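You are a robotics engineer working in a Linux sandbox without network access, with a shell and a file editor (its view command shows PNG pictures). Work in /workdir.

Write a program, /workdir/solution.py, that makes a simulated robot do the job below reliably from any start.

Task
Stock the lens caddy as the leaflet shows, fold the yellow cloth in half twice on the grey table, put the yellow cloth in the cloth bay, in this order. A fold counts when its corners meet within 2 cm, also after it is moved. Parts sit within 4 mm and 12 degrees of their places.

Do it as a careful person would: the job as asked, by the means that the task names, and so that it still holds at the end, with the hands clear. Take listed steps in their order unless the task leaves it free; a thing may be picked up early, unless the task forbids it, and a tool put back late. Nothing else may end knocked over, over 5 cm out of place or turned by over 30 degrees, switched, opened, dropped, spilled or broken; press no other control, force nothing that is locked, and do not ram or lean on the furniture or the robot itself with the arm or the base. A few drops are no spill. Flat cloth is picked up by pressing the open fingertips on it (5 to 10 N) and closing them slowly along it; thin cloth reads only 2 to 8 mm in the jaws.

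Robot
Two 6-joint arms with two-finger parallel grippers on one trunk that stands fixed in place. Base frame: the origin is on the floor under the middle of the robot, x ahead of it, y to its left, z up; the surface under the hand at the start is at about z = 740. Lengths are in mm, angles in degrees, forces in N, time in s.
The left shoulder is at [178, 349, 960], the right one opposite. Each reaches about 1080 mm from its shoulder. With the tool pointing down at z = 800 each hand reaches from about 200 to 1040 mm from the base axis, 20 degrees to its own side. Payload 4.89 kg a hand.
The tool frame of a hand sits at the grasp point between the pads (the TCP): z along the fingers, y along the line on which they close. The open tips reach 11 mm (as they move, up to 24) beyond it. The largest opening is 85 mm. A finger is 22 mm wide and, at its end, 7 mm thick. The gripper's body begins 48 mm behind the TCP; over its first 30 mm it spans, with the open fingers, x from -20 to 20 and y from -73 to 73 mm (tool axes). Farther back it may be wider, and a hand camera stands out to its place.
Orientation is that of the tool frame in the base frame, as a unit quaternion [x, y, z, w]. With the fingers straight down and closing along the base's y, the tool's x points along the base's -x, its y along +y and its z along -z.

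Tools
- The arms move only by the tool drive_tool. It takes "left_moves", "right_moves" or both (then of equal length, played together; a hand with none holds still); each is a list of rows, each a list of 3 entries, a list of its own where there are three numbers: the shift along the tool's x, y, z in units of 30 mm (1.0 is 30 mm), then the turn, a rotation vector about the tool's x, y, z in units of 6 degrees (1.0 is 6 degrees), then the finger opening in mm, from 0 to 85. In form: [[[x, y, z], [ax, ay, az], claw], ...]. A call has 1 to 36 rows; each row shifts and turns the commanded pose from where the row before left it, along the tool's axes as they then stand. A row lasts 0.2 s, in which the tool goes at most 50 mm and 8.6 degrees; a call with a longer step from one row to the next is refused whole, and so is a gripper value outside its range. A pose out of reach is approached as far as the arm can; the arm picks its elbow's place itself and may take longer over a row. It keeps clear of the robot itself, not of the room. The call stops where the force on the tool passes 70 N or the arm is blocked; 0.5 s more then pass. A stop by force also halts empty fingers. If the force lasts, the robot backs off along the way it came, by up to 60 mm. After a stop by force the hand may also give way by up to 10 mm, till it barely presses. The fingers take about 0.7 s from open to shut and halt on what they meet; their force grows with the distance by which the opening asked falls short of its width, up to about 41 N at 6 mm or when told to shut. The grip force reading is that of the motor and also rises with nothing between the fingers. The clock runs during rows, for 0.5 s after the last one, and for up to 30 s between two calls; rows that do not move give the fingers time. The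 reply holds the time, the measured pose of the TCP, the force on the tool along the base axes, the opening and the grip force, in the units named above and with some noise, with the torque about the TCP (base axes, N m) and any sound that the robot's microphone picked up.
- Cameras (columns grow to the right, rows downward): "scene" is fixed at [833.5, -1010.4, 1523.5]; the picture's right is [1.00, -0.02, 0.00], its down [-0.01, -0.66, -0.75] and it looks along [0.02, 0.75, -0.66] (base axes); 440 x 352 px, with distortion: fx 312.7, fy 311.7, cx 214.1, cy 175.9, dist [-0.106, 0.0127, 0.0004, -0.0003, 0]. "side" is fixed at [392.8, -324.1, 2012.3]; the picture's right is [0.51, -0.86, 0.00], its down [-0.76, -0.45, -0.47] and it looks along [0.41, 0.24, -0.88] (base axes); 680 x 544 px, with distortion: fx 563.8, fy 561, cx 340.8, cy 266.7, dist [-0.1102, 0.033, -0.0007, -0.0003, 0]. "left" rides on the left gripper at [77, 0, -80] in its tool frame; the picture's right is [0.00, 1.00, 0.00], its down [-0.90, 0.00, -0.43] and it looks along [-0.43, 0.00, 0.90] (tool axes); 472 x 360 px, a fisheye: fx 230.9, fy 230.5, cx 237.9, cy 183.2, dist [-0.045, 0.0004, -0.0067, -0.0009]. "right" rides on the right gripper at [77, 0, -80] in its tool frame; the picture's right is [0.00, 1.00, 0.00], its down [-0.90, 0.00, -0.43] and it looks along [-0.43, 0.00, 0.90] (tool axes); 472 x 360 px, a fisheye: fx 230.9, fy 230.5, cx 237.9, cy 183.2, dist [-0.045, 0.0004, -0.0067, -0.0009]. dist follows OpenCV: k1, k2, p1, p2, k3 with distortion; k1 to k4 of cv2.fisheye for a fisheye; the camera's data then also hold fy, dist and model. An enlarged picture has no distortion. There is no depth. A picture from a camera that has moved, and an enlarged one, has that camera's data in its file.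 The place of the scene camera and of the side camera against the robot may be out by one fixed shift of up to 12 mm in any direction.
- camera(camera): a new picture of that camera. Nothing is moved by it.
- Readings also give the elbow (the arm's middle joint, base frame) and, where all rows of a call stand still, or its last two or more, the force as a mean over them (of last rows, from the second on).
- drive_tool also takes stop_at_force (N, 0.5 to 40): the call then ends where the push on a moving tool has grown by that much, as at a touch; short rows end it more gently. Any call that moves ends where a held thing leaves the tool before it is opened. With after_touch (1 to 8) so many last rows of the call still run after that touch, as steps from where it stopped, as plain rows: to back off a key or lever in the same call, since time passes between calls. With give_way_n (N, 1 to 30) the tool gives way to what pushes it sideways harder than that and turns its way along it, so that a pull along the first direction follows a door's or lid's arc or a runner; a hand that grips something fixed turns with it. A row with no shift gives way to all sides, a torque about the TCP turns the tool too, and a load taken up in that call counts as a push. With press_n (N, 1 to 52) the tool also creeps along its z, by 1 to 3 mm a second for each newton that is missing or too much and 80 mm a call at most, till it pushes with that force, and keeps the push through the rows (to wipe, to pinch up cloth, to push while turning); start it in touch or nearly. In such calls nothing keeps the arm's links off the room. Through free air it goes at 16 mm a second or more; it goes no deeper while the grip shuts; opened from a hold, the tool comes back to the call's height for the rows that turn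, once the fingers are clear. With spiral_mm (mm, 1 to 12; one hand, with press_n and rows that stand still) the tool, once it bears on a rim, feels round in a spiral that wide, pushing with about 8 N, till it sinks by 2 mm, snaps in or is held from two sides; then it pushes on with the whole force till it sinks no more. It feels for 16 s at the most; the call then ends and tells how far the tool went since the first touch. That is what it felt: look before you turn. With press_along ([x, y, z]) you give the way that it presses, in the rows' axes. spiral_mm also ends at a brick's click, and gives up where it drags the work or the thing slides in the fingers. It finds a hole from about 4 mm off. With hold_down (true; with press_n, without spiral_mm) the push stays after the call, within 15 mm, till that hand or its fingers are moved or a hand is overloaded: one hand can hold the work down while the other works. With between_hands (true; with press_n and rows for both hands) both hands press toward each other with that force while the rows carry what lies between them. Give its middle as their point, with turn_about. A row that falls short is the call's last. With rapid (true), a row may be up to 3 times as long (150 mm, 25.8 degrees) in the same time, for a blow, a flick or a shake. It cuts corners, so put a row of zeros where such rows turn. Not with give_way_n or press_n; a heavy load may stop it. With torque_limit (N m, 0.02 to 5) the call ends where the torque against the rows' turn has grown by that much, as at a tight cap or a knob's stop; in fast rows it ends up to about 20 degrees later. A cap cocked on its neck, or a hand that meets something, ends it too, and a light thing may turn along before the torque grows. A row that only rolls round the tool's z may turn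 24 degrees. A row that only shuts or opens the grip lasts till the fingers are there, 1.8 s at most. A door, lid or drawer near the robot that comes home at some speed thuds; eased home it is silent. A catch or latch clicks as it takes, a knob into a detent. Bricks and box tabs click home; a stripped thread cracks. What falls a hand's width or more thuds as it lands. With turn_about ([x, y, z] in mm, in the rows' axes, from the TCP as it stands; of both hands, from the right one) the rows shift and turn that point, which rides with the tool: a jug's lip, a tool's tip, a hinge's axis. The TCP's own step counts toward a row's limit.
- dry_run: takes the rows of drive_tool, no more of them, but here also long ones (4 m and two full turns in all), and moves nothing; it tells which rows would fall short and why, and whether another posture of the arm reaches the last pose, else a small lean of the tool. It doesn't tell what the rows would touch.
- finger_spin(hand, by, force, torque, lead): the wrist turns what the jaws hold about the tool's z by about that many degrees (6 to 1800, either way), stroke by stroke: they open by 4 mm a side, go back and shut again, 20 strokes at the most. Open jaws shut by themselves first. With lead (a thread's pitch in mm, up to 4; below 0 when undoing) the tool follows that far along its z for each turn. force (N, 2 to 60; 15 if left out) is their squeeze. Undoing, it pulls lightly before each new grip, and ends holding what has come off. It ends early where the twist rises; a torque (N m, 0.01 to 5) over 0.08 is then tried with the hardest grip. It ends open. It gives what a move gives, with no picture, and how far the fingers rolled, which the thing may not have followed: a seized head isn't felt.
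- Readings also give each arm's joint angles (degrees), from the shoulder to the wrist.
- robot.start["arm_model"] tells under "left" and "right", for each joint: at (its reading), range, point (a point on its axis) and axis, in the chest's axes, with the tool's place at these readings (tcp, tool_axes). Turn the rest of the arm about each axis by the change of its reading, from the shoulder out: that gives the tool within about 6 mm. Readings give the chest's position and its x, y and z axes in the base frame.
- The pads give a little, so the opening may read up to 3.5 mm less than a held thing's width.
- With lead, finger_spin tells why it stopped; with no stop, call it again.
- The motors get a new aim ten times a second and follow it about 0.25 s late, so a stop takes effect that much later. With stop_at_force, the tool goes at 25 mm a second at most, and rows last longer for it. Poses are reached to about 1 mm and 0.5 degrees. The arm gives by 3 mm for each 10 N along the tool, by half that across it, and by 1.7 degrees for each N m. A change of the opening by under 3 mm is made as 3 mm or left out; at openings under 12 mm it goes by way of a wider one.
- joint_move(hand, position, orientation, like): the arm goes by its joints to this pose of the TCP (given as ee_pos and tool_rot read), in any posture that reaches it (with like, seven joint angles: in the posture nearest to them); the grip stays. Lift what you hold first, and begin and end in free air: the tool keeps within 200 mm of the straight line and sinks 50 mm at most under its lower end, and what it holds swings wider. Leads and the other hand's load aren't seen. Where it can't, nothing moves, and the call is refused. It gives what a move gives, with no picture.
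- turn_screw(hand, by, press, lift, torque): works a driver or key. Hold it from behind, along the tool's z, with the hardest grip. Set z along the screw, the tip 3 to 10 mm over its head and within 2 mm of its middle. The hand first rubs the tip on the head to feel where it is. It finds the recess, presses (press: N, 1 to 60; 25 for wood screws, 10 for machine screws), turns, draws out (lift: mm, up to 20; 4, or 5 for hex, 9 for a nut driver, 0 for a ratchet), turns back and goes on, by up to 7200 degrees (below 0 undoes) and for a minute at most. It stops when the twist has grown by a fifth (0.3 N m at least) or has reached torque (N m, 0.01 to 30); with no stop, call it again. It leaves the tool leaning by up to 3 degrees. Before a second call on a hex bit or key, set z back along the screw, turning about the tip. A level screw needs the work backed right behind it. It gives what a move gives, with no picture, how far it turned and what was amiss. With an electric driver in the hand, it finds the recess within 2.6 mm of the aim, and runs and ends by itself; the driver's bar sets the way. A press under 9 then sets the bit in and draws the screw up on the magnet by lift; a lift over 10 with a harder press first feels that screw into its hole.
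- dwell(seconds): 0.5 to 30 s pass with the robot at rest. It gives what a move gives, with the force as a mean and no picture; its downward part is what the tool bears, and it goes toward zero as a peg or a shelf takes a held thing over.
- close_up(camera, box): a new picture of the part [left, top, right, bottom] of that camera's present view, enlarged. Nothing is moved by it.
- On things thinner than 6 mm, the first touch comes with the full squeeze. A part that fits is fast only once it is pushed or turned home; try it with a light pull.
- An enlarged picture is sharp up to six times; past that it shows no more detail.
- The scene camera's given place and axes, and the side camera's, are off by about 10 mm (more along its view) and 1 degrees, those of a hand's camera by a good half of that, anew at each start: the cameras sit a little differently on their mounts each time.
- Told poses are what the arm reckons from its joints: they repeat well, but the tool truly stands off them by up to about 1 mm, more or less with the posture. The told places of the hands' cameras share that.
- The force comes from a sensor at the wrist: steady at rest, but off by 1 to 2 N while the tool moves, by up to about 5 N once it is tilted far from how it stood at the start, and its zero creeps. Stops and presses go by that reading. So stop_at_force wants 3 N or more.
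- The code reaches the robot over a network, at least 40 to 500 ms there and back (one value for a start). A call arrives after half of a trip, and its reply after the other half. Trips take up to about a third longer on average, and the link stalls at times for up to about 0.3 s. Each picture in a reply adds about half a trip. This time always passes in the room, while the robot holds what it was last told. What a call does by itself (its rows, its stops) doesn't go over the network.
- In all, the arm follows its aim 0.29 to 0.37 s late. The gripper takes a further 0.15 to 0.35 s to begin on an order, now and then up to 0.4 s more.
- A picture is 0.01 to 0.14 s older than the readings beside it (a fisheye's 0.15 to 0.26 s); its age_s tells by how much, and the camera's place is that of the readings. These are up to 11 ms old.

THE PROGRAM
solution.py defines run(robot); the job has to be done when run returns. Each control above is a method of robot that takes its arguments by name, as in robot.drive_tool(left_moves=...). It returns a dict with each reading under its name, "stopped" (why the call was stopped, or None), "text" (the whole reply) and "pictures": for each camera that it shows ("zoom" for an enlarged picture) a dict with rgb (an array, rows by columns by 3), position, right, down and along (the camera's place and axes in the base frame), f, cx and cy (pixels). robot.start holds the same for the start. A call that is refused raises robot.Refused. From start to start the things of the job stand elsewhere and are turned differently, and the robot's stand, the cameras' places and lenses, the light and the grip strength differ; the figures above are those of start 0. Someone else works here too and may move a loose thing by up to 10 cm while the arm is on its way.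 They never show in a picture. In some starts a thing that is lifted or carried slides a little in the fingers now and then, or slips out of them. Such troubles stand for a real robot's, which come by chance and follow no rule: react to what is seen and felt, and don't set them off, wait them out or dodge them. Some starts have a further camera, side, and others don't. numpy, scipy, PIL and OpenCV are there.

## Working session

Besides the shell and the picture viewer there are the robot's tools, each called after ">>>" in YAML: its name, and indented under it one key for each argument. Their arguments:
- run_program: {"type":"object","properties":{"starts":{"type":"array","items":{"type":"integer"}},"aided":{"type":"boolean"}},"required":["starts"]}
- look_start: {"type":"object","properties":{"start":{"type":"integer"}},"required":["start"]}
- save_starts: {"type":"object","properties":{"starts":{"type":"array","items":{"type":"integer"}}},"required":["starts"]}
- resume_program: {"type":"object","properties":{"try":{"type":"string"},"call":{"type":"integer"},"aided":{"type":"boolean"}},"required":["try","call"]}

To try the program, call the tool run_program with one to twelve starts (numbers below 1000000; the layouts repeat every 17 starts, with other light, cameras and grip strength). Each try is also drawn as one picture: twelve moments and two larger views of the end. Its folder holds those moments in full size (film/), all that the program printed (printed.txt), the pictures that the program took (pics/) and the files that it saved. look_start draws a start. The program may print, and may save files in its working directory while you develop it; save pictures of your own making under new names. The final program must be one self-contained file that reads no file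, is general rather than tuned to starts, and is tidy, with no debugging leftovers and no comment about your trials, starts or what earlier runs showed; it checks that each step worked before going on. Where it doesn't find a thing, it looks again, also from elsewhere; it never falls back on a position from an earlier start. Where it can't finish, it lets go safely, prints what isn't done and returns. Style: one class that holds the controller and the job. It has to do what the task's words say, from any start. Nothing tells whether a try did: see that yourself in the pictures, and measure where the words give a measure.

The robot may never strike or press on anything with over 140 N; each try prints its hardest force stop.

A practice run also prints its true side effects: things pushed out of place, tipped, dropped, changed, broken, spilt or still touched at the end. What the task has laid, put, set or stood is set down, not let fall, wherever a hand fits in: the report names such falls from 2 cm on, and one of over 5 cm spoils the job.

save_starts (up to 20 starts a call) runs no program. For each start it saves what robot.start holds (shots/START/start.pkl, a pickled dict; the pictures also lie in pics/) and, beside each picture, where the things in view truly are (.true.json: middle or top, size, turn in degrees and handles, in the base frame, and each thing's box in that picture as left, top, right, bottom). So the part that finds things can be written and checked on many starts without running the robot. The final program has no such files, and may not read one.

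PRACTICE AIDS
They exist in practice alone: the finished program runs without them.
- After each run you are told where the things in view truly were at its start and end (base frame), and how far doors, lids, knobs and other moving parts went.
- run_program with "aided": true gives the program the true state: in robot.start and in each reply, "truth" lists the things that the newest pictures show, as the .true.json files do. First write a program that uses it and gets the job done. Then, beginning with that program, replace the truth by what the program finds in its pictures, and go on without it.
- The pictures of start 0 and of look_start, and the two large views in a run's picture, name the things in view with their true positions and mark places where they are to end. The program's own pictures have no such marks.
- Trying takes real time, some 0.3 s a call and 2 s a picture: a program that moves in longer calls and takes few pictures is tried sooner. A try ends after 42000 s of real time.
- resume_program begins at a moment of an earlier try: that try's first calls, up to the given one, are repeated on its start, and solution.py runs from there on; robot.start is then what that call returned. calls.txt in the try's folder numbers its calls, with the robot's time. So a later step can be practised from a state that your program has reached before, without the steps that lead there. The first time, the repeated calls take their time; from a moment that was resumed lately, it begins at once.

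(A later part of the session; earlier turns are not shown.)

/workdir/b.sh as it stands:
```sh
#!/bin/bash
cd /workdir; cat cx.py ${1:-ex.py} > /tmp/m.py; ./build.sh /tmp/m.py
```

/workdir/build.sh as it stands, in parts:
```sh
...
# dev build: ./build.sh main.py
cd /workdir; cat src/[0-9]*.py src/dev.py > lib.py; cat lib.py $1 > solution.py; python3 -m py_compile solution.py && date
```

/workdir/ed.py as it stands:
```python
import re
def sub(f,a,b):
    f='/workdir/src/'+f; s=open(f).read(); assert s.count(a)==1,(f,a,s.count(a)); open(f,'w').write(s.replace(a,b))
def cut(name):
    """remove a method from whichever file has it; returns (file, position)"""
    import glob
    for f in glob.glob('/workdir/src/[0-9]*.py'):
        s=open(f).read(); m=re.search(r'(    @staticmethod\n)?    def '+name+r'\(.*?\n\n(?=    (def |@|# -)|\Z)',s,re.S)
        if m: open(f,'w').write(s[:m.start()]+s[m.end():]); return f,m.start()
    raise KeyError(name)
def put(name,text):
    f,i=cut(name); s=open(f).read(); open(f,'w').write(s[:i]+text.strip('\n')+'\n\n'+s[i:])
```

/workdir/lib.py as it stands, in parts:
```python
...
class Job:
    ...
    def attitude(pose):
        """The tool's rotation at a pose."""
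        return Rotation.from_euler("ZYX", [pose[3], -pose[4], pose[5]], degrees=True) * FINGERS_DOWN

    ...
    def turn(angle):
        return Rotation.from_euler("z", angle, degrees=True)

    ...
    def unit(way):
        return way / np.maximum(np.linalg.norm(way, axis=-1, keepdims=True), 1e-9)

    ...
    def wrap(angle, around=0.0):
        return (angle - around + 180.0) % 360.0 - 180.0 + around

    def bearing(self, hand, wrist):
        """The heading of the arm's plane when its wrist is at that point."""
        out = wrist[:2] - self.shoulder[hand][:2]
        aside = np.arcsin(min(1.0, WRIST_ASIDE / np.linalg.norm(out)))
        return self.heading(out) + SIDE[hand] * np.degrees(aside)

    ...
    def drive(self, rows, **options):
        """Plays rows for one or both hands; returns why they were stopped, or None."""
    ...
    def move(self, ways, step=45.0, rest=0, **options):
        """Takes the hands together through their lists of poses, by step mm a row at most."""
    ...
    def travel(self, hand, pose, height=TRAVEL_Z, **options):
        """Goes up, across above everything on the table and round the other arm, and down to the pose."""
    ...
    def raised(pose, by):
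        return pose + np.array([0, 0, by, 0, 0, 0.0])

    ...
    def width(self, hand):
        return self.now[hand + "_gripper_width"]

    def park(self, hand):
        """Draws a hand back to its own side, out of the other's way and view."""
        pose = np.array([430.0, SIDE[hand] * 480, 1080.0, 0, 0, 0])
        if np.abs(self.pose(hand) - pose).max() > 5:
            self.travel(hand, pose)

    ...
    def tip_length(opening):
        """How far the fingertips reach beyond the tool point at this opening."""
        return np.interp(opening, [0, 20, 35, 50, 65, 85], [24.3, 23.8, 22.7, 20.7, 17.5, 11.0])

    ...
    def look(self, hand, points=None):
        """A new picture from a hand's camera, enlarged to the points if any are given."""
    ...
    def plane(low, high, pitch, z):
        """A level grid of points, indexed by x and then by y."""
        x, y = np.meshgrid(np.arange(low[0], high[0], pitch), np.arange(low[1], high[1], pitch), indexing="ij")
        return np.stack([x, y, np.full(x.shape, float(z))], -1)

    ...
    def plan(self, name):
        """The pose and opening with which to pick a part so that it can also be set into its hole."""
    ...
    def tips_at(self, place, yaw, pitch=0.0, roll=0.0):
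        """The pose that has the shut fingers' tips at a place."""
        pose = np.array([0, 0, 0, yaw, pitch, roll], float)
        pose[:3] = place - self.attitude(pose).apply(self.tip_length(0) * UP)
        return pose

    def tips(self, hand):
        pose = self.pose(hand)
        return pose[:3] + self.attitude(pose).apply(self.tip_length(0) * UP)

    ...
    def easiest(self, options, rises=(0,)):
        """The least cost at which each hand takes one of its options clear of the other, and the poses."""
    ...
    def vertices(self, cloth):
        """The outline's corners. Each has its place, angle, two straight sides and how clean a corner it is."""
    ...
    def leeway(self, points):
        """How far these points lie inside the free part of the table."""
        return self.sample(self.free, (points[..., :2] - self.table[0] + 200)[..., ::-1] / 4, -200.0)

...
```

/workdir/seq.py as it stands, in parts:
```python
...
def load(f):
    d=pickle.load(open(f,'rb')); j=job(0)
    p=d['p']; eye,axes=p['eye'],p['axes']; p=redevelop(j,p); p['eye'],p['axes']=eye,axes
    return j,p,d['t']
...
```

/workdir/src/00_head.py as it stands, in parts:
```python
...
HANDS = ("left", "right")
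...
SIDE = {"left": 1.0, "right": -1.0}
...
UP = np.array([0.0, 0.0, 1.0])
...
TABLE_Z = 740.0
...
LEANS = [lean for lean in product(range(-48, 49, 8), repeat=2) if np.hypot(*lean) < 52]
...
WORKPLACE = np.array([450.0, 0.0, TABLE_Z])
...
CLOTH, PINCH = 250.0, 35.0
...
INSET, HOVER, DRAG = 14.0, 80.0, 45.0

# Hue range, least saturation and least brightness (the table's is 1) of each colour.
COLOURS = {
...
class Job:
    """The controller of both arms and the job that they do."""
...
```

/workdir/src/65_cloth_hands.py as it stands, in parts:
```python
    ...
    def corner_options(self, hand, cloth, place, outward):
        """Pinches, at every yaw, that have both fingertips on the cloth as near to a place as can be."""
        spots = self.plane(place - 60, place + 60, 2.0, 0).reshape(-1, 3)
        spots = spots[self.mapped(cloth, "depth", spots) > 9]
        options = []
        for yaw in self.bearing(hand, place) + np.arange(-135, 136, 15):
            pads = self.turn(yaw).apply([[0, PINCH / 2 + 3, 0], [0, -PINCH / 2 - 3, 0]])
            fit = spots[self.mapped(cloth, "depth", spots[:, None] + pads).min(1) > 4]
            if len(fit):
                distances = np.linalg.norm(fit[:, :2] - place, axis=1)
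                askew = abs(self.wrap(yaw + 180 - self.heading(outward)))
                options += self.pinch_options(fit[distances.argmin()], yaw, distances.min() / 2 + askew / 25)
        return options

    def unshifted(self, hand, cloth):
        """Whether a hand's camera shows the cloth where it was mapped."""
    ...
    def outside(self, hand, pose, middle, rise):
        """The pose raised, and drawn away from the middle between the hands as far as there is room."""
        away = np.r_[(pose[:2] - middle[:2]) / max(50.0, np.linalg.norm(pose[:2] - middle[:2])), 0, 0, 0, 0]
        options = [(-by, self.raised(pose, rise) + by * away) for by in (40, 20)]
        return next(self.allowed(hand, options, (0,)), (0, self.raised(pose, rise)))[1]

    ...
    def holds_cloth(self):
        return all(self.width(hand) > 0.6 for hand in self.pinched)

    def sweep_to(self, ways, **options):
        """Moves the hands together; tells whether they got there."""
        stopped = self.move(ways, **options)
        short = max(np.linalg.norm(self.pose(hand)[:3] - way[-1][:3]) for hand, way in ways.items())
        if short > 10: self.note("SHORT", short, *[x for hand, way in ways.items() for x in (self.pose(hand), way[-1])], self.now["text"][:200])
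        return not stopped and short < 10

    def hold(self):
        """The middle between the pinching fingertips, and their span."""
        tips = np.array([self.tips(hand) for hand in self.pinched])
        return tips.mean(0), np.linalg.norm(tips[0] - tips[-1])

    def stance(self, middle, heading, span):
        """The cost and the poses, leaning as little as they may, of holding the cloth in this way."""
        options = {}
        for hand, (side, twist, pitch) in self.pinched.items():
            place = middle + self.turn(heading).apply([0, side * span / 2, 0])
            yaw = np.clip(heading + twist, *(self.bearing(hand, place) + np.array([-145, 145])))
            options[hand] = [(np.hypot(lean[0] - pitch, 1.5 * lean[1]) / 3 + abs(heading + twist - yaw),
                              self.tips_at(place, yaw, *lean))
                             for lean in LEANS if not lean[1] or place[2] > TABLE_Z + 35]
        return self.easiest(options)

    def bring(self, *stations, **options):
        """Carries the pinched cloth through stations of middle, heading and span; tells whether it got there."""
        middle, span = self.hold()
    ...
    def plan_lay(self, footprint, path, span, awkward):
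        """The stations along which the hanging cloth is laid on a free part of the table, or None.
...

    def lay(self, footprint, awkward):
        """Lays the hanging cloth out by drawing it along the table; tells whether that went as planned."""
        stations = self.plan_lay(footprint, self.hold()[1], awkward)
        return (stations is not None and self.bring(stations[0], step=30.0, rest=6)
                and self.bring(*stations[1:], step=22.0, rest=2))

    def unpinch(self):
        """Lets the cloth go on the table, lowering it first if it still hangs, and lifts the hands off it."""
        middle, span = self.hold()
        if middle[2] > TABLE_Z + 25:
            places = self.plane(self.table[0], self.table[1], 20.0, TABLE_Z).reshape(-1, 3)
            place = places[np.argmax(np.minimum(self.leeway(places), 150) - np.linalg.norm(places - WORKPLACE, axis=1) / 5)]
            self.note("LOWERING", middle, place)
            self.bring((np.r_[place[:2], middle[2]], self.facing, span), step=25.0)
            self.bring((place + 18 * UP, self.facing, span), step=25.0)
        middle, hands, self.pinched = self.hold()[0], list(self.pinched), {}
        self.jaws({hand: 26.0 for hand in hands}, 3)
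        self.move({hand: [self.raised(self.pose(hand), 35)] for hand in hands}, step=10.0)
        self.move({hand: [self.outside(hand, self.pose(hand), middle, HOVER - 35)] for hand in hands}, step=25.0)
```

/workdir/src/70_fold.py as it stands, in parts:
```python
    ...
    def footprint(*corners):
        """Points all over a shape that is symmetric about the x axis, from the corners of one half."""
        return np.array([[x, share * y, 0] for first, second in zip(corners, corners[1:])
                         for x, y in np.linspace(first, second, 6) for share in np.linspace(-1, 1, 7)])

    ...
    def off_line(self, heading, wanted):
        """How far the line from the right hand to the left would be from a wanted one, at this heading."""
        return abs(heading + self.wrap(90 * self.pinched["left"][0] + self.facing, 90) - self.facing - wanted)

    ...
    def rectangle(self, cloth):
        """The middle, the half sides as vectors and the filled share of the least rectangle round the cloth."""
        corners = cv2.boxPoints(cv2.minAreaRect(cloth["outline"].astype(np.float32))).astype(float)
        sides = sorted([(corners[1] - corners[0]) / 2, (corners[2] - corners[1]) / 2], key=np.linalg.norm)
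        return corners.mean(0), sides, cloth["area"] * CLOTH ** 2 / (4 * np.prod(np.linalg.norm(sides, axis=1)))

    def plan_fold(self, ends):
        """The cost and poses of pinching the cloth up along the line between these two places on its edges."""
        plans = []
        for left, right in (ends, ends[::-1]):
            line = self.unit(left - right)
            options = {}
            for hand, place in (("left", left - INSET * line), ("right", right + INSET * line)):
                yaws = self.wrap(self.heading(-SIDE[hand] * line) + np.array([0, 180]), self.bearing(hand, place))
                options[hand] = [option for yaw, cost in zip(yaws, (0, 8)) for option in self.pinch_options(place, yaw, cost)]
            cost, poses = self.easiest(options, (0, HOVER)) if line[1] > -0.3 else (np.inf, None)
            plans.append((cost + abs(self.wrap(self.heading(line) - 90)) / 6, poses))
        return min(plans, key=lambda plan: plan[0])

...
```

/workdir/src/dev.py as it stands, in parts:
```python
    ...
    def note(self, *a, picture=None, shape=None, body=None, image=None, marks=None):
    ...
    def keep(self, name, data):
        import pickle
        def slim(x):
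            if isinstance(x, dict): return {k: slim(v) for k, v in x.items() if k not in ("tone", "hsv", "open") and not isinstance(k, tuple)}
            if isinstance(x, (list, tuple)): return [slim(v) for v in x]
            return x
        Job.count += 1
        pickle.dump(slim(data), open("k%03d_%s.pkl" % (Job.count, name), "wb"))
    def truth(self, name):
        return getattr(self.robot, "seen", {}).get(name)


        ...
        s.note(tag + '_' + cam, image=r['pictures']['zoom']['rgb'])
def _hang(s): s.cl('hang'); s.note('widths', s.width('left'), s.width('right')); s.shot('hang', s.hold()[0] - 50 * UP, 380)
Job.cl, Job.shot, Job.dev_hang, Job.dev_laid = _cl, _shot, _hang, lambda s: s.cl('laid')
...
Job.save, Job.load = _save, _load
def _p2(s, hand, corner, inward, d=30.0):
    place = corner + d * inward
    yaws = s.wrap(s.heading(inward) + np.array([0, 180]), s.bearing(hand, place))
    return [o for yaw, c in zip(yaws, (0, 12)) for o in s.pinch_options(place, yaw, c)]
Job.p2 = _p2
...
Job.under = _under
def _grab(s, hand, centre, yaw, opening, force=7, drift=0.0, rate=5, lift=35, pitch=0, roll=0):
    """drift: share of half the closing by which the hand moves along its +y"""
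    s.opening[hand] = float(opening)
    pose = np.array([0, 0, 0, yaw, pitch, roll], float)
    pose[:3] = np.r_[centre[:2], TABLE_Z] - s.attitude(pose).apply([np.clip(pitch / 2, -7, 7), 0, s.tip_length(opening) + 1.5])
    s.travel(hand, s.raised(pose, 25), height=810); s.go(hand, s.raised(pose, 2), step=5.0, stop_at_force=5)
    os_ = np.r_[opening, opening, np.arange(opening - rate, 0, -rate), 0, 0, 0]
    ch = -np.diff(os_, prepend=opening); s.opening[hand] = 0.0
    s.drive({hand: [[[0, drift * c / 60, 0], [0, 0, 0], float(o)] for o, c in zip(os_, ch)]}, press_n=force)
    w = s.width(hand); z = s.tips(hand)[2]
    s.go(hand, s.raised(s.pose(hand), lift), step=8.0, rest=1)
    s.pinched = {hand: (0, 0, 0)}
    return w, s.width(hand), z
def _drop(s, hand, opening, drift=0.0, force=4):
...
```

```bash
cd /workdir; cat e6.py; echo -------; cat e7.py; echo ------
```

```text
def main(s):
    if not s.load():
        s.dev_setup(); s.park('left'); s.note('cal', s.calibrate('right'))
        s.park('right'); s.note('cal', s.calibrate('left')); s.park('left'); s.save()
    s.unshifted = lambda *a: True
    cloth, q = s.view('0')
    c = q.mean(0)
    s.take(cloth, [q[0, :2], q[3, :2]], [s.unit((c - q[i])[:2]) for i in (0, 3)])
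    middle, span = s.hold()
    s.bring((middle - s.turn(s.facing).apply([110, 0, 0]) + 150 * UP, s.facing, span), (middle - s.turn(s.facing).apply([150, 0, 0]) + 250 * UP, s.facing, span), step=25.)
    s.under([(1,), (2,)], 250, (45, 135))
    s.view('1'); s.shot('free', s.truth('yellow cloth')['centre'], 380); s.save()
-------
def main(s):
    s.load(); q = s.tq(); c = s.truth('yellow cloth')['centre']
    A, B = q[1, :2], q[2, :2]; u = s.unit(B - A); n = np.array([-u[1], u[0]])   # n points inward
    yaw = s.heading(u); y = s.attitude(np.r_[0, 0, 0, yaw, 0, 0]).apply([0, 1, 0])[:2]; sg = np.sign(y @ n)
    for name, at, op, out, force, drift in (('scoopfix', 16, 45, -6, 7, 1), ('top14', 75, 35, 14, 14, 0), ('scoopsym', 130, 50, -6, 7, 0), ('top60', 185, 60, 14, 7, 0), ('scoopfix12', 238, 55, -6, 12, 1)):
        centre = A + at * u + (out + op / 2) * n
        r = s.grab('right', centre, yaw, op, force, drift * sg)
        s.note(name, *r); s.cl(name); s.shot(name, np.r_[centre, 760], 200, ('scene',)); s.note(name, picture=s.look('right'))
        s.drop('right', op, drift * sg); s.cl('dropped')
    s.view('1')
------
```

View /workdir/start0/pics/000_side.png

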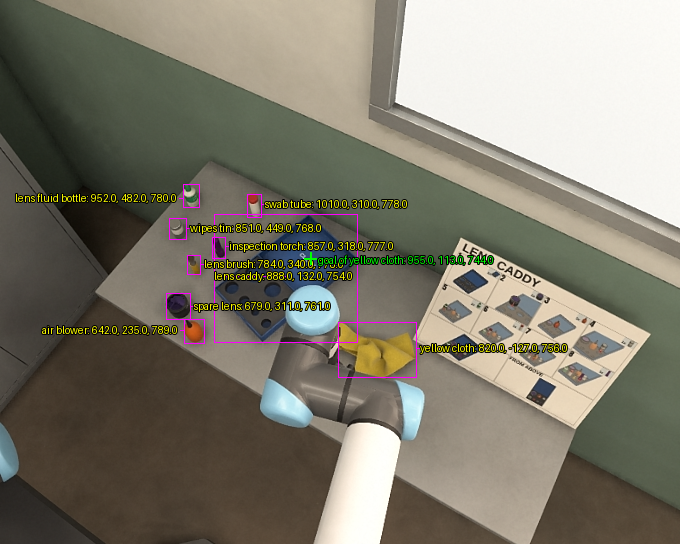

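```bash
cd /workdir; cat runs/024_start1/log.txt | cut -c1-230; ls runs/024_start1; cat v.py; cat runs/024_start1/*.txt | grep -i -A12 "yellow cloth" | head -40
```

```text
    0  328.2 c0  cwd /workdir/runs/024_start1 True ['stopped', 'text', 'time_s', 'left_ee_pos', 'left_tool_rot', 'left_force', 'left_mean force', 'left_moment']
    0  328.2 c0  LOADED /workdir/runs/023_start1/state_328.2.pkl
    8  331.6 c3  CL STATE 0 [[710, -277, 741], [475, -244, 741], [490, 0, 749], [729, -31, 741]] 753.00 0.89 sides [247.0,237.0,245.0,241.0] diag [354.0,331.0]
    8  331.6 c3  take 0.00 [702.1,-53.4,764.2,-140.1,0.0,0.0] [688.4,-249.5,764.2,128.1,0.0,0.0]
   45  350.9 c9  pinched left [701.3,-65.8,765.0,-140.4,-0.3,-0.2] [-0.8,-12.4,0.8] 1.10 right [688.8,-237.9,765.0,128.0,-0.0,-0.3] [0.4,11.6,0.8] 2.20
   70  355.5 c11  lay plan 26.84 (array([ 649., -140.,  754.]), np.float64(-30.0), np.float64(171.18665720270926))
   90  359.6 c12  CL over [[663, -276, 987], [601, -232, 789], [766, -61, 776], [764, -81, 954]] 992.00 0.17 sides [222.0,212.0,238.0,179.0] diag [318.0,277.0]
   90  359.6 c12  tips [736.0,-91.9,974.5] [650.5,-240.8,974.6]
   92  359.6 c13 n002 hang_scene
  120  364.3 c14  CL apex [[526, -196, 838], [589, -242, 742], [735, -40, 741], [627, -1, 803]] 842.00 0.52 sides [222.0,124.0,249.0,130.0] diag [278.0,251.0]
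  122  364.3 c15 n003 apex_scene
  125  364.3 c16 n004 apex_side
  137  366.8 c17  CL look [[568, -220, 822], [589, -242, 742], [735, -40, 741], [667, -24, 787]] 827.00 0.46 sides [222.0,86.0,249.0,84.0] diag [259.0,236.0]
  143  366.8 c19 n006 look
  143  366.8 c19 n007 look
  155  368.5 c20  SAVED
  155  368.5 c20  target [640.8,-125.7,754.0] -35.86 planned (array([ 649., -140.,  754.]), np.float64(-30.0), np.float64(171.18665720270926)) 249.24
  183  371.3 c21  CL placed [[600, -230, 767], [591, -244, 742], [743, -45, 741], [722, -48, 742]] 771.00 0.46 sides [221.0,30.0,250.0,21.0] diag [235.0,236.0]
  220  375.9 c23  CL opened [[586, -243, 742], [591, -249, 741], [746, -43, 741], [729, -48, 742]] 764.00 0.49 sides [242.0,8.0,258.0,18.0] diag [256.0,244.0]
  220  375.9 c23  released at [699.3,-44.7,764.0,-172.1,-0.1,-0.1] [583.4,-205.6,764.2,96.3,0.2,-0.2]
  250  388.8 c29  CL STATE 1 [[587, -242, 745], [591, -247, 743], [745, -43, 741], [729, -48, 743]] 763.00 0.49 sides [240.0,7.0,256.0,17.0] diag [254.0,242.0]
  251  388.8 c30 n009 free_scene
  252  388.8 c31 n010 free_side
  254  391.3 c32  SAVED
calls.txt
film
film.png
k001_cloth.pkl
k005_target.pkl
k008_cloth.pkl
log.txt
n002_hang_scene.jpg
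n003_apex_scene.jpg
n004_apex_side.jpg
n006_look.jpg
n007_look.jpg
n009_free_scene.jpg
n010_free_side.jpg
pics
printed.txt
solution.py
state_368.5.pkl
state_391.3.pkl
# v.py RUN_startS cols size : cloth tiles + jpgs in order
from seq import *
d='runs/'+sys.argv[1]; cols=int(sys.argv[2]); T=int(sys.argv[3]); pat=sys.argv[4] if len(sys.argv)>4 else ''
ts=tiles(d,T,380); fs=sorted(glob.glob(d+'/k*_cloth.pkl')); items=[(os.path.basename(f)[1:4],t) for f,t in zip(fs,ts)]
for f in sorted(glob.glob(d+'/n*.jpg')):
    if not re.search(pat,os.path.basename(f)): continue
    im=cv2.imread(f)[...,::-1]; k=T/max(im.shape); im=cv2.resize(im,None,fx=k,fy=k,interpolation=cv2.INTER_CUBIC)
    cv2.putText(im,os.path.basename(f)[1:-4],(3,13),0,.45,(255,0,0),1,cv2.LINE_AA); items.append((os.path.basename(f)[1:4],im))
grid([i for _,i in sorted(items,key=lambda x:x[0])],cols)
```

```bash
cd /workdir; python3 v.py 024_start1 4 420; python3 - <<'E'
import json,glob
for f in glob.glob('/workdir/shots/1/pics/*side*.true.json')+glob.glob('/workdir/shots/1/pics/*scene*.true.json'):
    for t in json.load(open(f))['things']:
        if 'cloth' in t['name'] or 'caddy' in t['name']: print(t)
    print({k:v for k,v in json.load(open(f)).items() if k!='things'})
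    break
E
```

```text
{'name': 'lens caddy', 'centre': [747.0, 116.0, 754.0], 'size': [182.0, 316.0, 28.0], 'yaw': -105.0, 'tilt': 0, 'foot_top_z': [740.0, 768.0], 'box': [289, 160, 407, 212]}
{'name': 'yellow cloth', 'centre': [609.0, -263.0, 754.0], 'corners': [[617.0, -139.0, 742.0], [603.0, -393.0, 745.0], [660.0, -372.0, 741.0], [644.0, -160.0, 746.0]], 'top_z': 779.0, 'own_corners': [[617.0, -139.0, 742.0], [644.0, -228.0, 741.0], [660.0, -372.0, 741.0], [596.0, -252.0, 778.0]], 'lies_open': 0.21, 'box': [287, 244, 326, 321]}
{'name': 'cloth bay', 'top': [813.0, 98.0, 744.0], 'size': [174.0, 170.0], 'yaw': -105.0}
{'time_s': 0.0}
```

View /tmp/a.png

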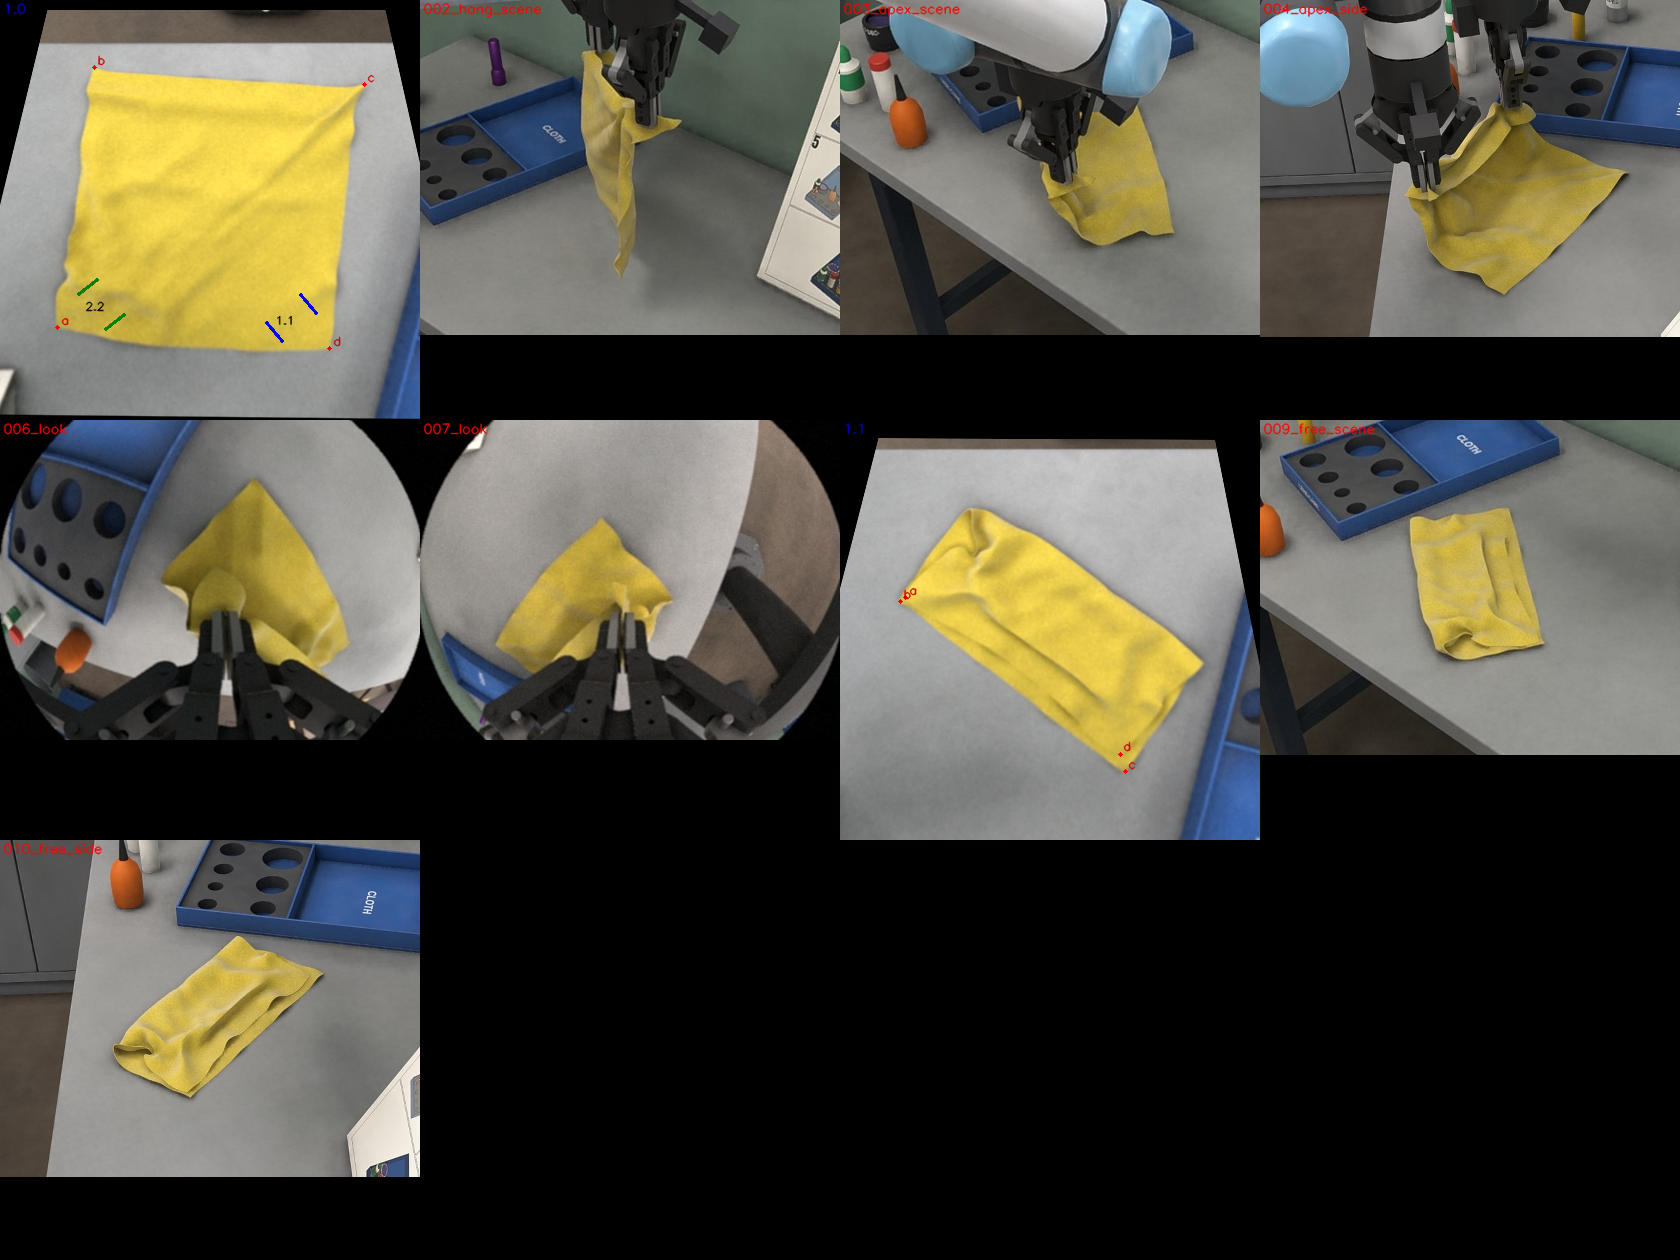

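```bash
cd /workdir; python3 - <<'E'
from ed import *
put('pinch_options','''
    def pinch_options(self, place, yaw, opening, cost=0.0):
        """Costs and poses at which the open fingertips stand on both sides of a place, at any pitch."""
        options = []
        for pitch in range(-40, 41, 8):
            pose = np.array([0, 0, 0, yaw, pitch, 0], float)
            touch = [np.clip(pitch / 2, -7, 7), 0, self.tip_length(opening) + 1.5]
            pose[:3] = np.r_[place[:2], TABLE_Z] - self.attitude(pose).apply(touch)
            options.append((cost + abs(pitch) / 3, pose))
        return options

    def ridge_options(self, hand, place, inward, opening):
        """Pinches that raise a ridge along a way into the cloth, with the camera outside it if that can be."""
        yaws = self.wrap(self.heading(inward) + np.array([0, 180]), self.bearing(hand, place))
        return [option for yaw, cost in zip(yaws, (0, 12)) for option in self.pinch_options(place, yaw, opening, cost)]
''')
sub('65_cloth_hands.py','self.pinch_options(fit[distances.argmin()], yaw, distances','self.pinch_options(fit[distances.argmin()], yaw, PINCH, distances')
put('pinch','''
    def pinch(self, cloth, poses, heading, opening, slides):
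        """Pinches the cloth up with one hand or both, to draw it off along a heading; tells whether they hold it.

        While its jaws shut, each hand goes along its slide by half as much as they do.
        """
        across = self.turn(heading).apply([0, 1, 0])
        middle = np.mean([pose[:3] for pose in poses.values()], 0)
        for hand in HANDS[::-1]:
            if hand not in poses:
                self.park(hand)
        for hand in sorted(poses, reverse=True):
            self.opening[hand] = opening
            self.travel(hand, self.outside(hand, poses[hand], middle, HOVER))
        if not self.sweep_to({hand: [self.raised(pose, 45)] for hand, pose in poses.items()}, step=25.0, rest=2):
            return False
        if not all(self.unshifted(hand, cloth) for hand in poses):
            return False
        self.move({hand: [self.raised(pose, 20)] for hand, pose in poses.items()}, step=15.0)
        self.move({hand: [self.raised(pose, 2)] for hand, pose in poses.items()}, step=5.0, stop_at_force=5)
        self.facing = heading
        self.pinched = {hand: dict(side=np.sign((pose[:3] - middle) @ across), twist=pose[3] - heading, pitch=pose[4],
                                   opening=opening, slide=self.turn(-pose[3]).apply(np.r_[slides[hand], 0]))
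                        for hand, pose in poses.items()}
        self.gather(np.r_[opening, opening, np.arange(opening - 5, 0, -5), 0, 0, 0], 7)
        self.note("pinched", *[x for hand in poses for x in (hand, self.pose(hand), self.pose(hand)[:3] - poses[hand][:3], self.width(hand))])
        self.move({hand: [self.raised(self.pose(hand), 15)] for hand in poses}, step=8.0)
        return self.holds_cloth()
''')
put('gather','''
    def gather(self, openings, force):
        """Takes the jaws through these openings with their tips pressed on the cloth."""
        rows = {}
        for hand, grip in self.pinched.items():
            pose = self.pose(hand)
            way = self.attitude(pose).inv().apply(self.turn(pose[3]).apply(grip["slide"]))
            changes = np.diff(openings, prepend=self.opening[hand])
            rows[hand] = [[(-way * change / 60).tolist(), [0, 0, 0], float(opening)]
                          for opening, change in zip(openings, changes)]
            self.opening[hand] = float(openings[-1])
        self.drive(rows, press_n=force)
''')
put('stance','''
    def stance(self, middle, heading, span):
        """The cost and the poses, leaning as little as they may, of holding the cloth in this way."""
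        options = {}
        for hand, grip in self.pinched.items():
            place = middle + self.turn(heading).apply([0, grip["side"] * span / 2, 0])
            wanted = heading + grip["twist"]
            yaw = np.clip(wanted, *(self.bearing(hand, place) + np.array([-145, 145])))
            options[hand] = [(np.hypot(pitch - grip["pitch"], 1.5 * roll) / 3 + abs(wanted - yaw),
                              self.tips_at(place, yaw, pitch, roll))
                             for pitch, roll in LEANS if not roll or place[2] > TABLE_Z + 35]
        return self.easiest(options)
''')
put('lay','''
    def lay(self, footprint, awkward):
        """Lays the hanging cloth out by drawing it along the table; tells whether that went as planned."""
        path = [(-CLOTH - DRAG, CLOTH + 20), (-DRAG - 20, 35), (0, 14)]
        stations = self.plan_lay(footprint, path, self.hold()[1], awkward)
        return (stations is not None and self.bring(stations[0], step=30.0, rest=6)
                and self.bring(*stations[1:], step=22.0, rest=2))
''')
put('unpinch','''
    def unpinch(self):
        """Presses the pinched cloth down, lowering it first if it still hangs, and spreads it as the jaws open."""
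        middle, span = self.hold()
        if middle[2] > TABLE_Z + 30:
            places = self.plane(self.table[0], self.table[1], 20.0, TABLE_Z).reshape(-1, 3)
            place = places[np.argmax(np.minimum(self.leeway(places), 150) - np.linalg.norm(places - WORKPLACE, axis=1) / 5)]
            self.note("LOWERING", middle, place)
            self.bring((np.r_[place[:2], middle[2]], self.facing, span), step=25.0)
            self.bring((place + 18 * UP, self.facing, span), step=25.0)
        middle, hands = self.hold()[0], list(self.pinched)
        self.move({hand: [self.raised(self.pose(hand), TABLE_Z + 4 - self.tips(hand)[2])] for hand in hands},
                  step=5.0, stop_at_force=4)
        opening = self.pinched[hands[0]]["opening"] + 4
        self.gather(np.r_[0, 0, 0, np.linspace(12, opening, int(opening / 5)), opening], 4)
        self.note("released at", *[self.pose(h) for h in hands]); self.cl("opened")
        self.pinched = {}
        self.move({hand: [self.raised(self.pose(hand), 30)] for hand in hands}, step=10.0)
        self.move({hand: [self.outside(hand, self.pose(hand), middle, HOVER - 30)] for hand in hands}, step=25.0)
''')
sub('70_fold.py','self.pinched["left"][0]','self.pinched["left"]["side"]')
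put('plan_fold','''
    def plan_edge(self, corners, back, grip):
        """The cost, poses and slides of taking an edge by its two corners; back is the way from it into the cloth."""
        plans = []
        for left, right in (corners, corners[::-1]):
            line = self.unit(left - right)
            options, slides = {}, {}
            for hand, corner in zip(HANDS, (left, right)):
                axes = np.array([back, -SIDE[hand] * line])
                place, ridge, slides[hand] = (np.array(grip[key]) @ axes for key in ("place", "ridge", "slide"))
                options[hand] = self.ridge_options(hand, corner + place, ridge, grip["opening"])
            cost, poses = self.easiest(options, (0, HOVER)) if line[1] > -0.3 else (np.inf, None)
            plans.append((cost + abs(self.wrap(self.heading(line) - 90)) / 6, poses, slides))
        return min(plans, key=lambda plan: plan[0])
''')
put('fold','''
    def fold(self, cloth, edges, grip, lines):
        """Folds the cloth in half. Returns the place near which it then lies.

        It is lifted by the corners of one of the edges, its free half is laid out on the table,
        and the held corners are brought forward onto the free ones.
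        """
        plans = [(*self.plan_edge(corners, back, grip), corners, back) for corners, back in edges]
        cost, poses, slides, corners, back = min(plans, key=lambda plan: plan[0])
        self.note("fold plan", [p[0] for p in plans], *(poses or {}).values())
        near = cloth["middle"]
        if poses is not None and self.pinch(cloth, poses, self.heading(-back), grip["opening"], slides):
            middle, span = self.hold()
            inset = (middle[:2] - np.mean(corners, 0)) @ back
            arm, half = CLOTH / 2 - inset, np.linalg.norm(corners[0] - corners[1]) / 2
            path = [(150, arm + 135), (135, arm + 100), (20, arm - 12), (-8, arm - 15), (0.4 * arm, 0.7 * arm), (arm, 14)]
            stations = self.plan_lay(self.footprint((inset + 40, half + 5), (-arm - 15, half + 5)),
                                     [(ahead - arm, up) for ahead, up in path], span,
                                     lambda heading: min(self.off_line(heading, line) for line in lines) / 3)
            peel = [(middle + np.r_[aback * back, up], self.facing, span) for aback, up in ((110, 150), (150, arm + 135))]
            self.note("inset", inset, span, self.width("left"), self.width("right")); self.cl("taken")
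            if stations is not None and self.bring(*peel, stations[0], step=28.0, rest=8) and self.dev_hang() and self.bring(*stations[1:5], step=16.0, rest=2):
                free = self.free_corners(stations[-1], inset, half)
                heading = self.wrap(self.heading(free[1] - free[0]) - 90, self.facing)
                way = self.turn(heading).apply([1, 0, 0])
                end = np.r_[np.mean(free, 0), TABLE_Z + 14] - inset * way
                self.note("target", end, heading, "planned", stations[-1], np.linalg.norm(free[1] - free[0]))
                self.bring((end - 25 * way + 28 * UP, heading, span), (end, heading, span), step=12.0, rest=2)
                self.cl("placed")
        if self.pinched:
            near = self.hold()[0] - self.turn(self.facing).apply([30, 0, 0])
            self.unpinch()
        return near
''')
sub('00_head.py','''# Hue range''','''# Grips on the corners of an edge. Their place, the ridge that they raise and the hand's slide
# are given back from the edge and along it. A scoop has one fingertip beside the cloth and takes every layer.
CORNER_PINCH = dict(opening=35.0, place=(25, 25), ridge=(1, 1), slide=(0, 0.7))
SCOOP = dict(opening=45.0, place=(16.5, 15), ridge=(0, 1), slide=(1, 0))

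# Hue range''')
s=open('src/dev.py').read()
i=s.index('def _p2('); j=s.index('def _grab(')
s=s[:i]+s[j:]
s=s.replace("    s.pinched = {hand: (0, 0, 0)}\n","")
s=s.replace("s.shot('hang', s.hold()[0] - 50 * UP, 380)","s.shot('hang', s.hold()[0] - 100 * UP, 380); return True")
s+='''
def _free(s, end, inset, half):
    q = s.cl('look'); pics = [s.look(h) for h in HANDS]
    s.keep('target', dict(p=pics, q=q, end=end, inset=inset, half=half, poses=[s.pose(h) for h in HANDS]))
    for p in pics: s.note('look', picture=p)
    s.shot('apex', s.hold()[0] - 40 * UP, 380); s.save(end=end)
    way, across = s.turn(s.facing).apply([[1, 0, 0], [0, 1, 0]])
    low = q[np.argsort(q[:, 2])[:2]]
    if half > 90: return [t[:2] for t in sorted(low, key=lambda t: t @ across)]
    c = low.mean(0); side = np.sign((c - s.hold()[0]) @ across)
    return [t[:2] for t in sorted([c, c - side * 2 * half * across], key=lambda t: t @ across)]
Job.free_corners = _free
'''
open('src/dev.py','w').write(s)
E
cat > e8.py <<'E'
def main(s):
    s.load(); s.unshifted = lambda *a: True
    cloth, q = s.view('0')
    mid, (short, long_), fill = s.rectangle(cloth); s.note('rect', mid, short, long_, fill)
    s.note('vertices', [(c['place'].round().tolist(), int(c['angle'])) for c in s.vertices(cloth)])
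    V = [c['place'] for c in s.vertices(cloth)]
    near = lambda p: min(V, key=lambda v: np.linalg.norm(v - p))
    edges = []
    for k in (1, -1):
        cs = np.array([near(mid + k * long_ + short), near(mid + k * long_ - short)]); u = s.unit(cs[0] - cs[1]); b = np.array([-u[1], u[0]]); b *= np.sign(b @ (-k * long_))
        edges.append((cs, b))
    s.note('edges', edges)
    s.fold(cloth, edges, SCOOP, (90,))
    s.view('2'); s.shot('free', s.truth('yellow cloth')['centre'], 300); s.save()
E
./b.sh e8.py
```

```text
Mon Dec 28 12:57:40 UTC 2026
```

>>> resume_program:
  try: "024_start1"
  call: 163
  aided: true

```text
start 1: the program ran to its end; ended at 450 s after 31 calls; force stops 0; side effects: none; picture: runs/026_start1/film.png
truly, at the start (base frame, mm): lens caddy middle [747.0, 116.0, 754.0], turned -105.0 degrees; spare lens middle [621.0, 337.0, 761.0], turned -152.0 degrees; air blower middle [508.0, 126.0, 789.0], turned -51.0 degrees; wipes tin middle [744.0, 332.0, 768.0], turned -39.0 degrees; lens fluid bottle middle [516.0, 258.0, 780.0], turned 106.0 degrees; swab tube middle [533.0, 204.0, 778.0], turned -127.0 degrees; lens brush middle [687.0, 280.0, 778.0], turned 57.0 degrees; inspection torch middle [868.0, 274.0, 777.0], turned -145.0 degrees; yellow cloth middle [609.0, -263.0, 754.0], its own corners [[617.0, -139.0, 742.0], [644.0, -228.0, 741.0], [660.0, -372.0, 741.0], [596.0, -252.0, 778.0]], 21% lying open; grey table top [699.0, -155.0, 740.0], turned -90.0 degrees; cloth bay top [813.0, 98.0, 744.0], turned -105.0 degrees
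truly, at the end (base frame, mm): lens caddy middle [747.0, 116.0, 754.0], turned -105.0 degrees; spare lens middle [621.0, 337.0, 761.0], turned -152.0 degrees; air blower middle [508.0, 126.0, 789.0], turned -51.0 degrees; wipes tin middle [744.0, 332.0, 768.0], turned -39.0 degrees; lens fluid bottle middle [516.0, 258.0, 780.0], turned 106.0 degrees; swab tube middle [533.0, 204.0, 778.0], turned -127.0 degrees; lens brush middle [687.0, 280.0, 778.0], turned 57.0 degrees; inspection torch middle [868.0, 274.0, 777.0], turned -145.0 degrees; yellow cloth middle [608.0, -62.0, 747.0], its own corners [[623.0, -128.0, 741.0], [643.0, -122.0, 741.0], [608.0, -124.0, 746.0], [603.0, -112.0, 759.0]], 26% lying open; grey table top [699.0, -155.0, 740.0], turned -90.0 degrees; cloth bay top [813.0, 98.0, 744.0], turned -105.0 degrees
```

```bash
cd /workdir; cut -c1-260 runs/026_start1/log.txt; python3 v.py 026_start1 4 400
```

```text
    0  391.3 c0  cwd /workdir/runs/026_start1 True ['stopped', 'text', 'time_s', 'left_ee_pos', 'left_tool_rot', 'left_force', 'left_mean force', 'left_moment']
    0  391.3 c0  LOADED /workdir/runs/024_start1/state_391.3.pkl
    6  393.1 c3  CL STATE 0 [[587, -242, 745], [591, -247, 743], [745, -43, 741], [729, -48, 743]] 763.00 0.49 sides [240.0,7.0,256.0,17.0] diag [254.0,242.0]
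    6  393.1 c3  rect [617.5,-110.2] [50.4,-37.6] [77.2,103.6] 0.96
    6  393.1 c3  vertices [([590.0, -246.0], 94), ([742.0, -44.0], 87), ([647.0, 25.0], 95), ([508.0, -183.0], 102)]
    6  393.1 c3  edges [(array([[742.38418464, -43.77012903],
       [646.86704491,  25.20537716]]), array([-0.58543982, -0.81071587])), (array([[ 589.50380498, -246.35380508],
       [ 507.727346  , -183.44429889]]), array([0.60973839, 0.79260273]))]
    6  393.1 c3  fold plan [np.float64(17.02765542249913), np.float64(19.404901767792005)] [649.4,3.0,762.9,-35.8,0.0,0.0] [722.9,-50.1,763.7,144.2,24.0,0.0]
   64  412.3 c9  pinched left [637.0,-15.7,765.5,-35.9,0.4,-0.2] [-12.4,-18.7,2.6] 5.00 right [710.1,-67.8,767.5,144.2,23.9,-0.2] [-12.8,-17.7,3.8] 2.20
   81  414.1 c10  lay plan 14.01 (array([589., -56., 754.]), np.float64(0.0), np.float64(79.59757029659032))
   81  414.1 c10  inset 39.43 79.60 2.20 2.20
   81  414.1 c10  CL taken [[588, -245, 744], [592, -249, 742], [716, -73, 754], [704, -64, 777]] 777.00 0.43 sides [217.0,6.0,216.0,27.0] diag [215.0,219.0]
  144  420.9 c11  CL hang [[634, -128, 744], [632, -116, 741], [654, -115, 957], [654, -99, 980]] 983.00 0.08 sides [239.0,13.0,217.0,28.0] diag [214.0,241.0]
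  144  420.9 c11  widths 2.20 2.20
  146  420.9 c12 n002 hang_scene
  150  420.9 c13 n003 hang_side
  200  426.4 c14  CL look [[611, -127, 741], [631, -116, 741], [538, -114, 797], [538, -98, 820]] 822.00 0.26 sides [111.0,23.0,109.0,28.0] diag [93.0,123.0]
  206  426.4 c16 n005 look
  206  426.4 c16 n006 look
  209  426.4 c17 n007 apex_scene
  213  426.4 c18 n008 apex_side
  223  428.6 c19  SAVED
  223  428.6 c19  target [581.6,-62.6,754.0] 0.00 planned (array([589., -56., 754.]), np.float64(0.0), np.float64(79.59757029659032)) 117.82
  248  431.2 c20  CL placed [[612, -126, 741], [631, -116, 741], [582, -122, 751], [582, -105, 773]] 776.00 0.24 sides [49.0,21.0,50.0,28.0] diag [32.0,60.0]
  259  432.6 c21  stop stopped in row 2 (right hand): the force on the tool changed by as much as was asked; the commanded pose now l
  292  436.0 c22  released at [606.2,-23.0,764.1,-89.9,-0.0,-0.2] [605.9,-110.4,766.2,90.1,24.2,0.3]
  292  436.0 c22  CL opened [[622, -128, 741], [643, -122, 740], [608, -126, 743], [603, -114, 758]] 772.00 0.25 sides [29.0,22.0,35.0,20.0] diag [14.0,45.0]
  321  447.4 c28  CL STATE 2 [[623, -128, 741], [643, -122, 741], [608, -124, 746], [603, -112, 759]] 774.00 0.26 sides [31.0,21.0,35.0,18.0] diag [16.0,45.0]
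  322  447.4 c29 n010 free_scene
  323  447.4 c30 n011 free_side
  325  449.8 c31  SAVED
```

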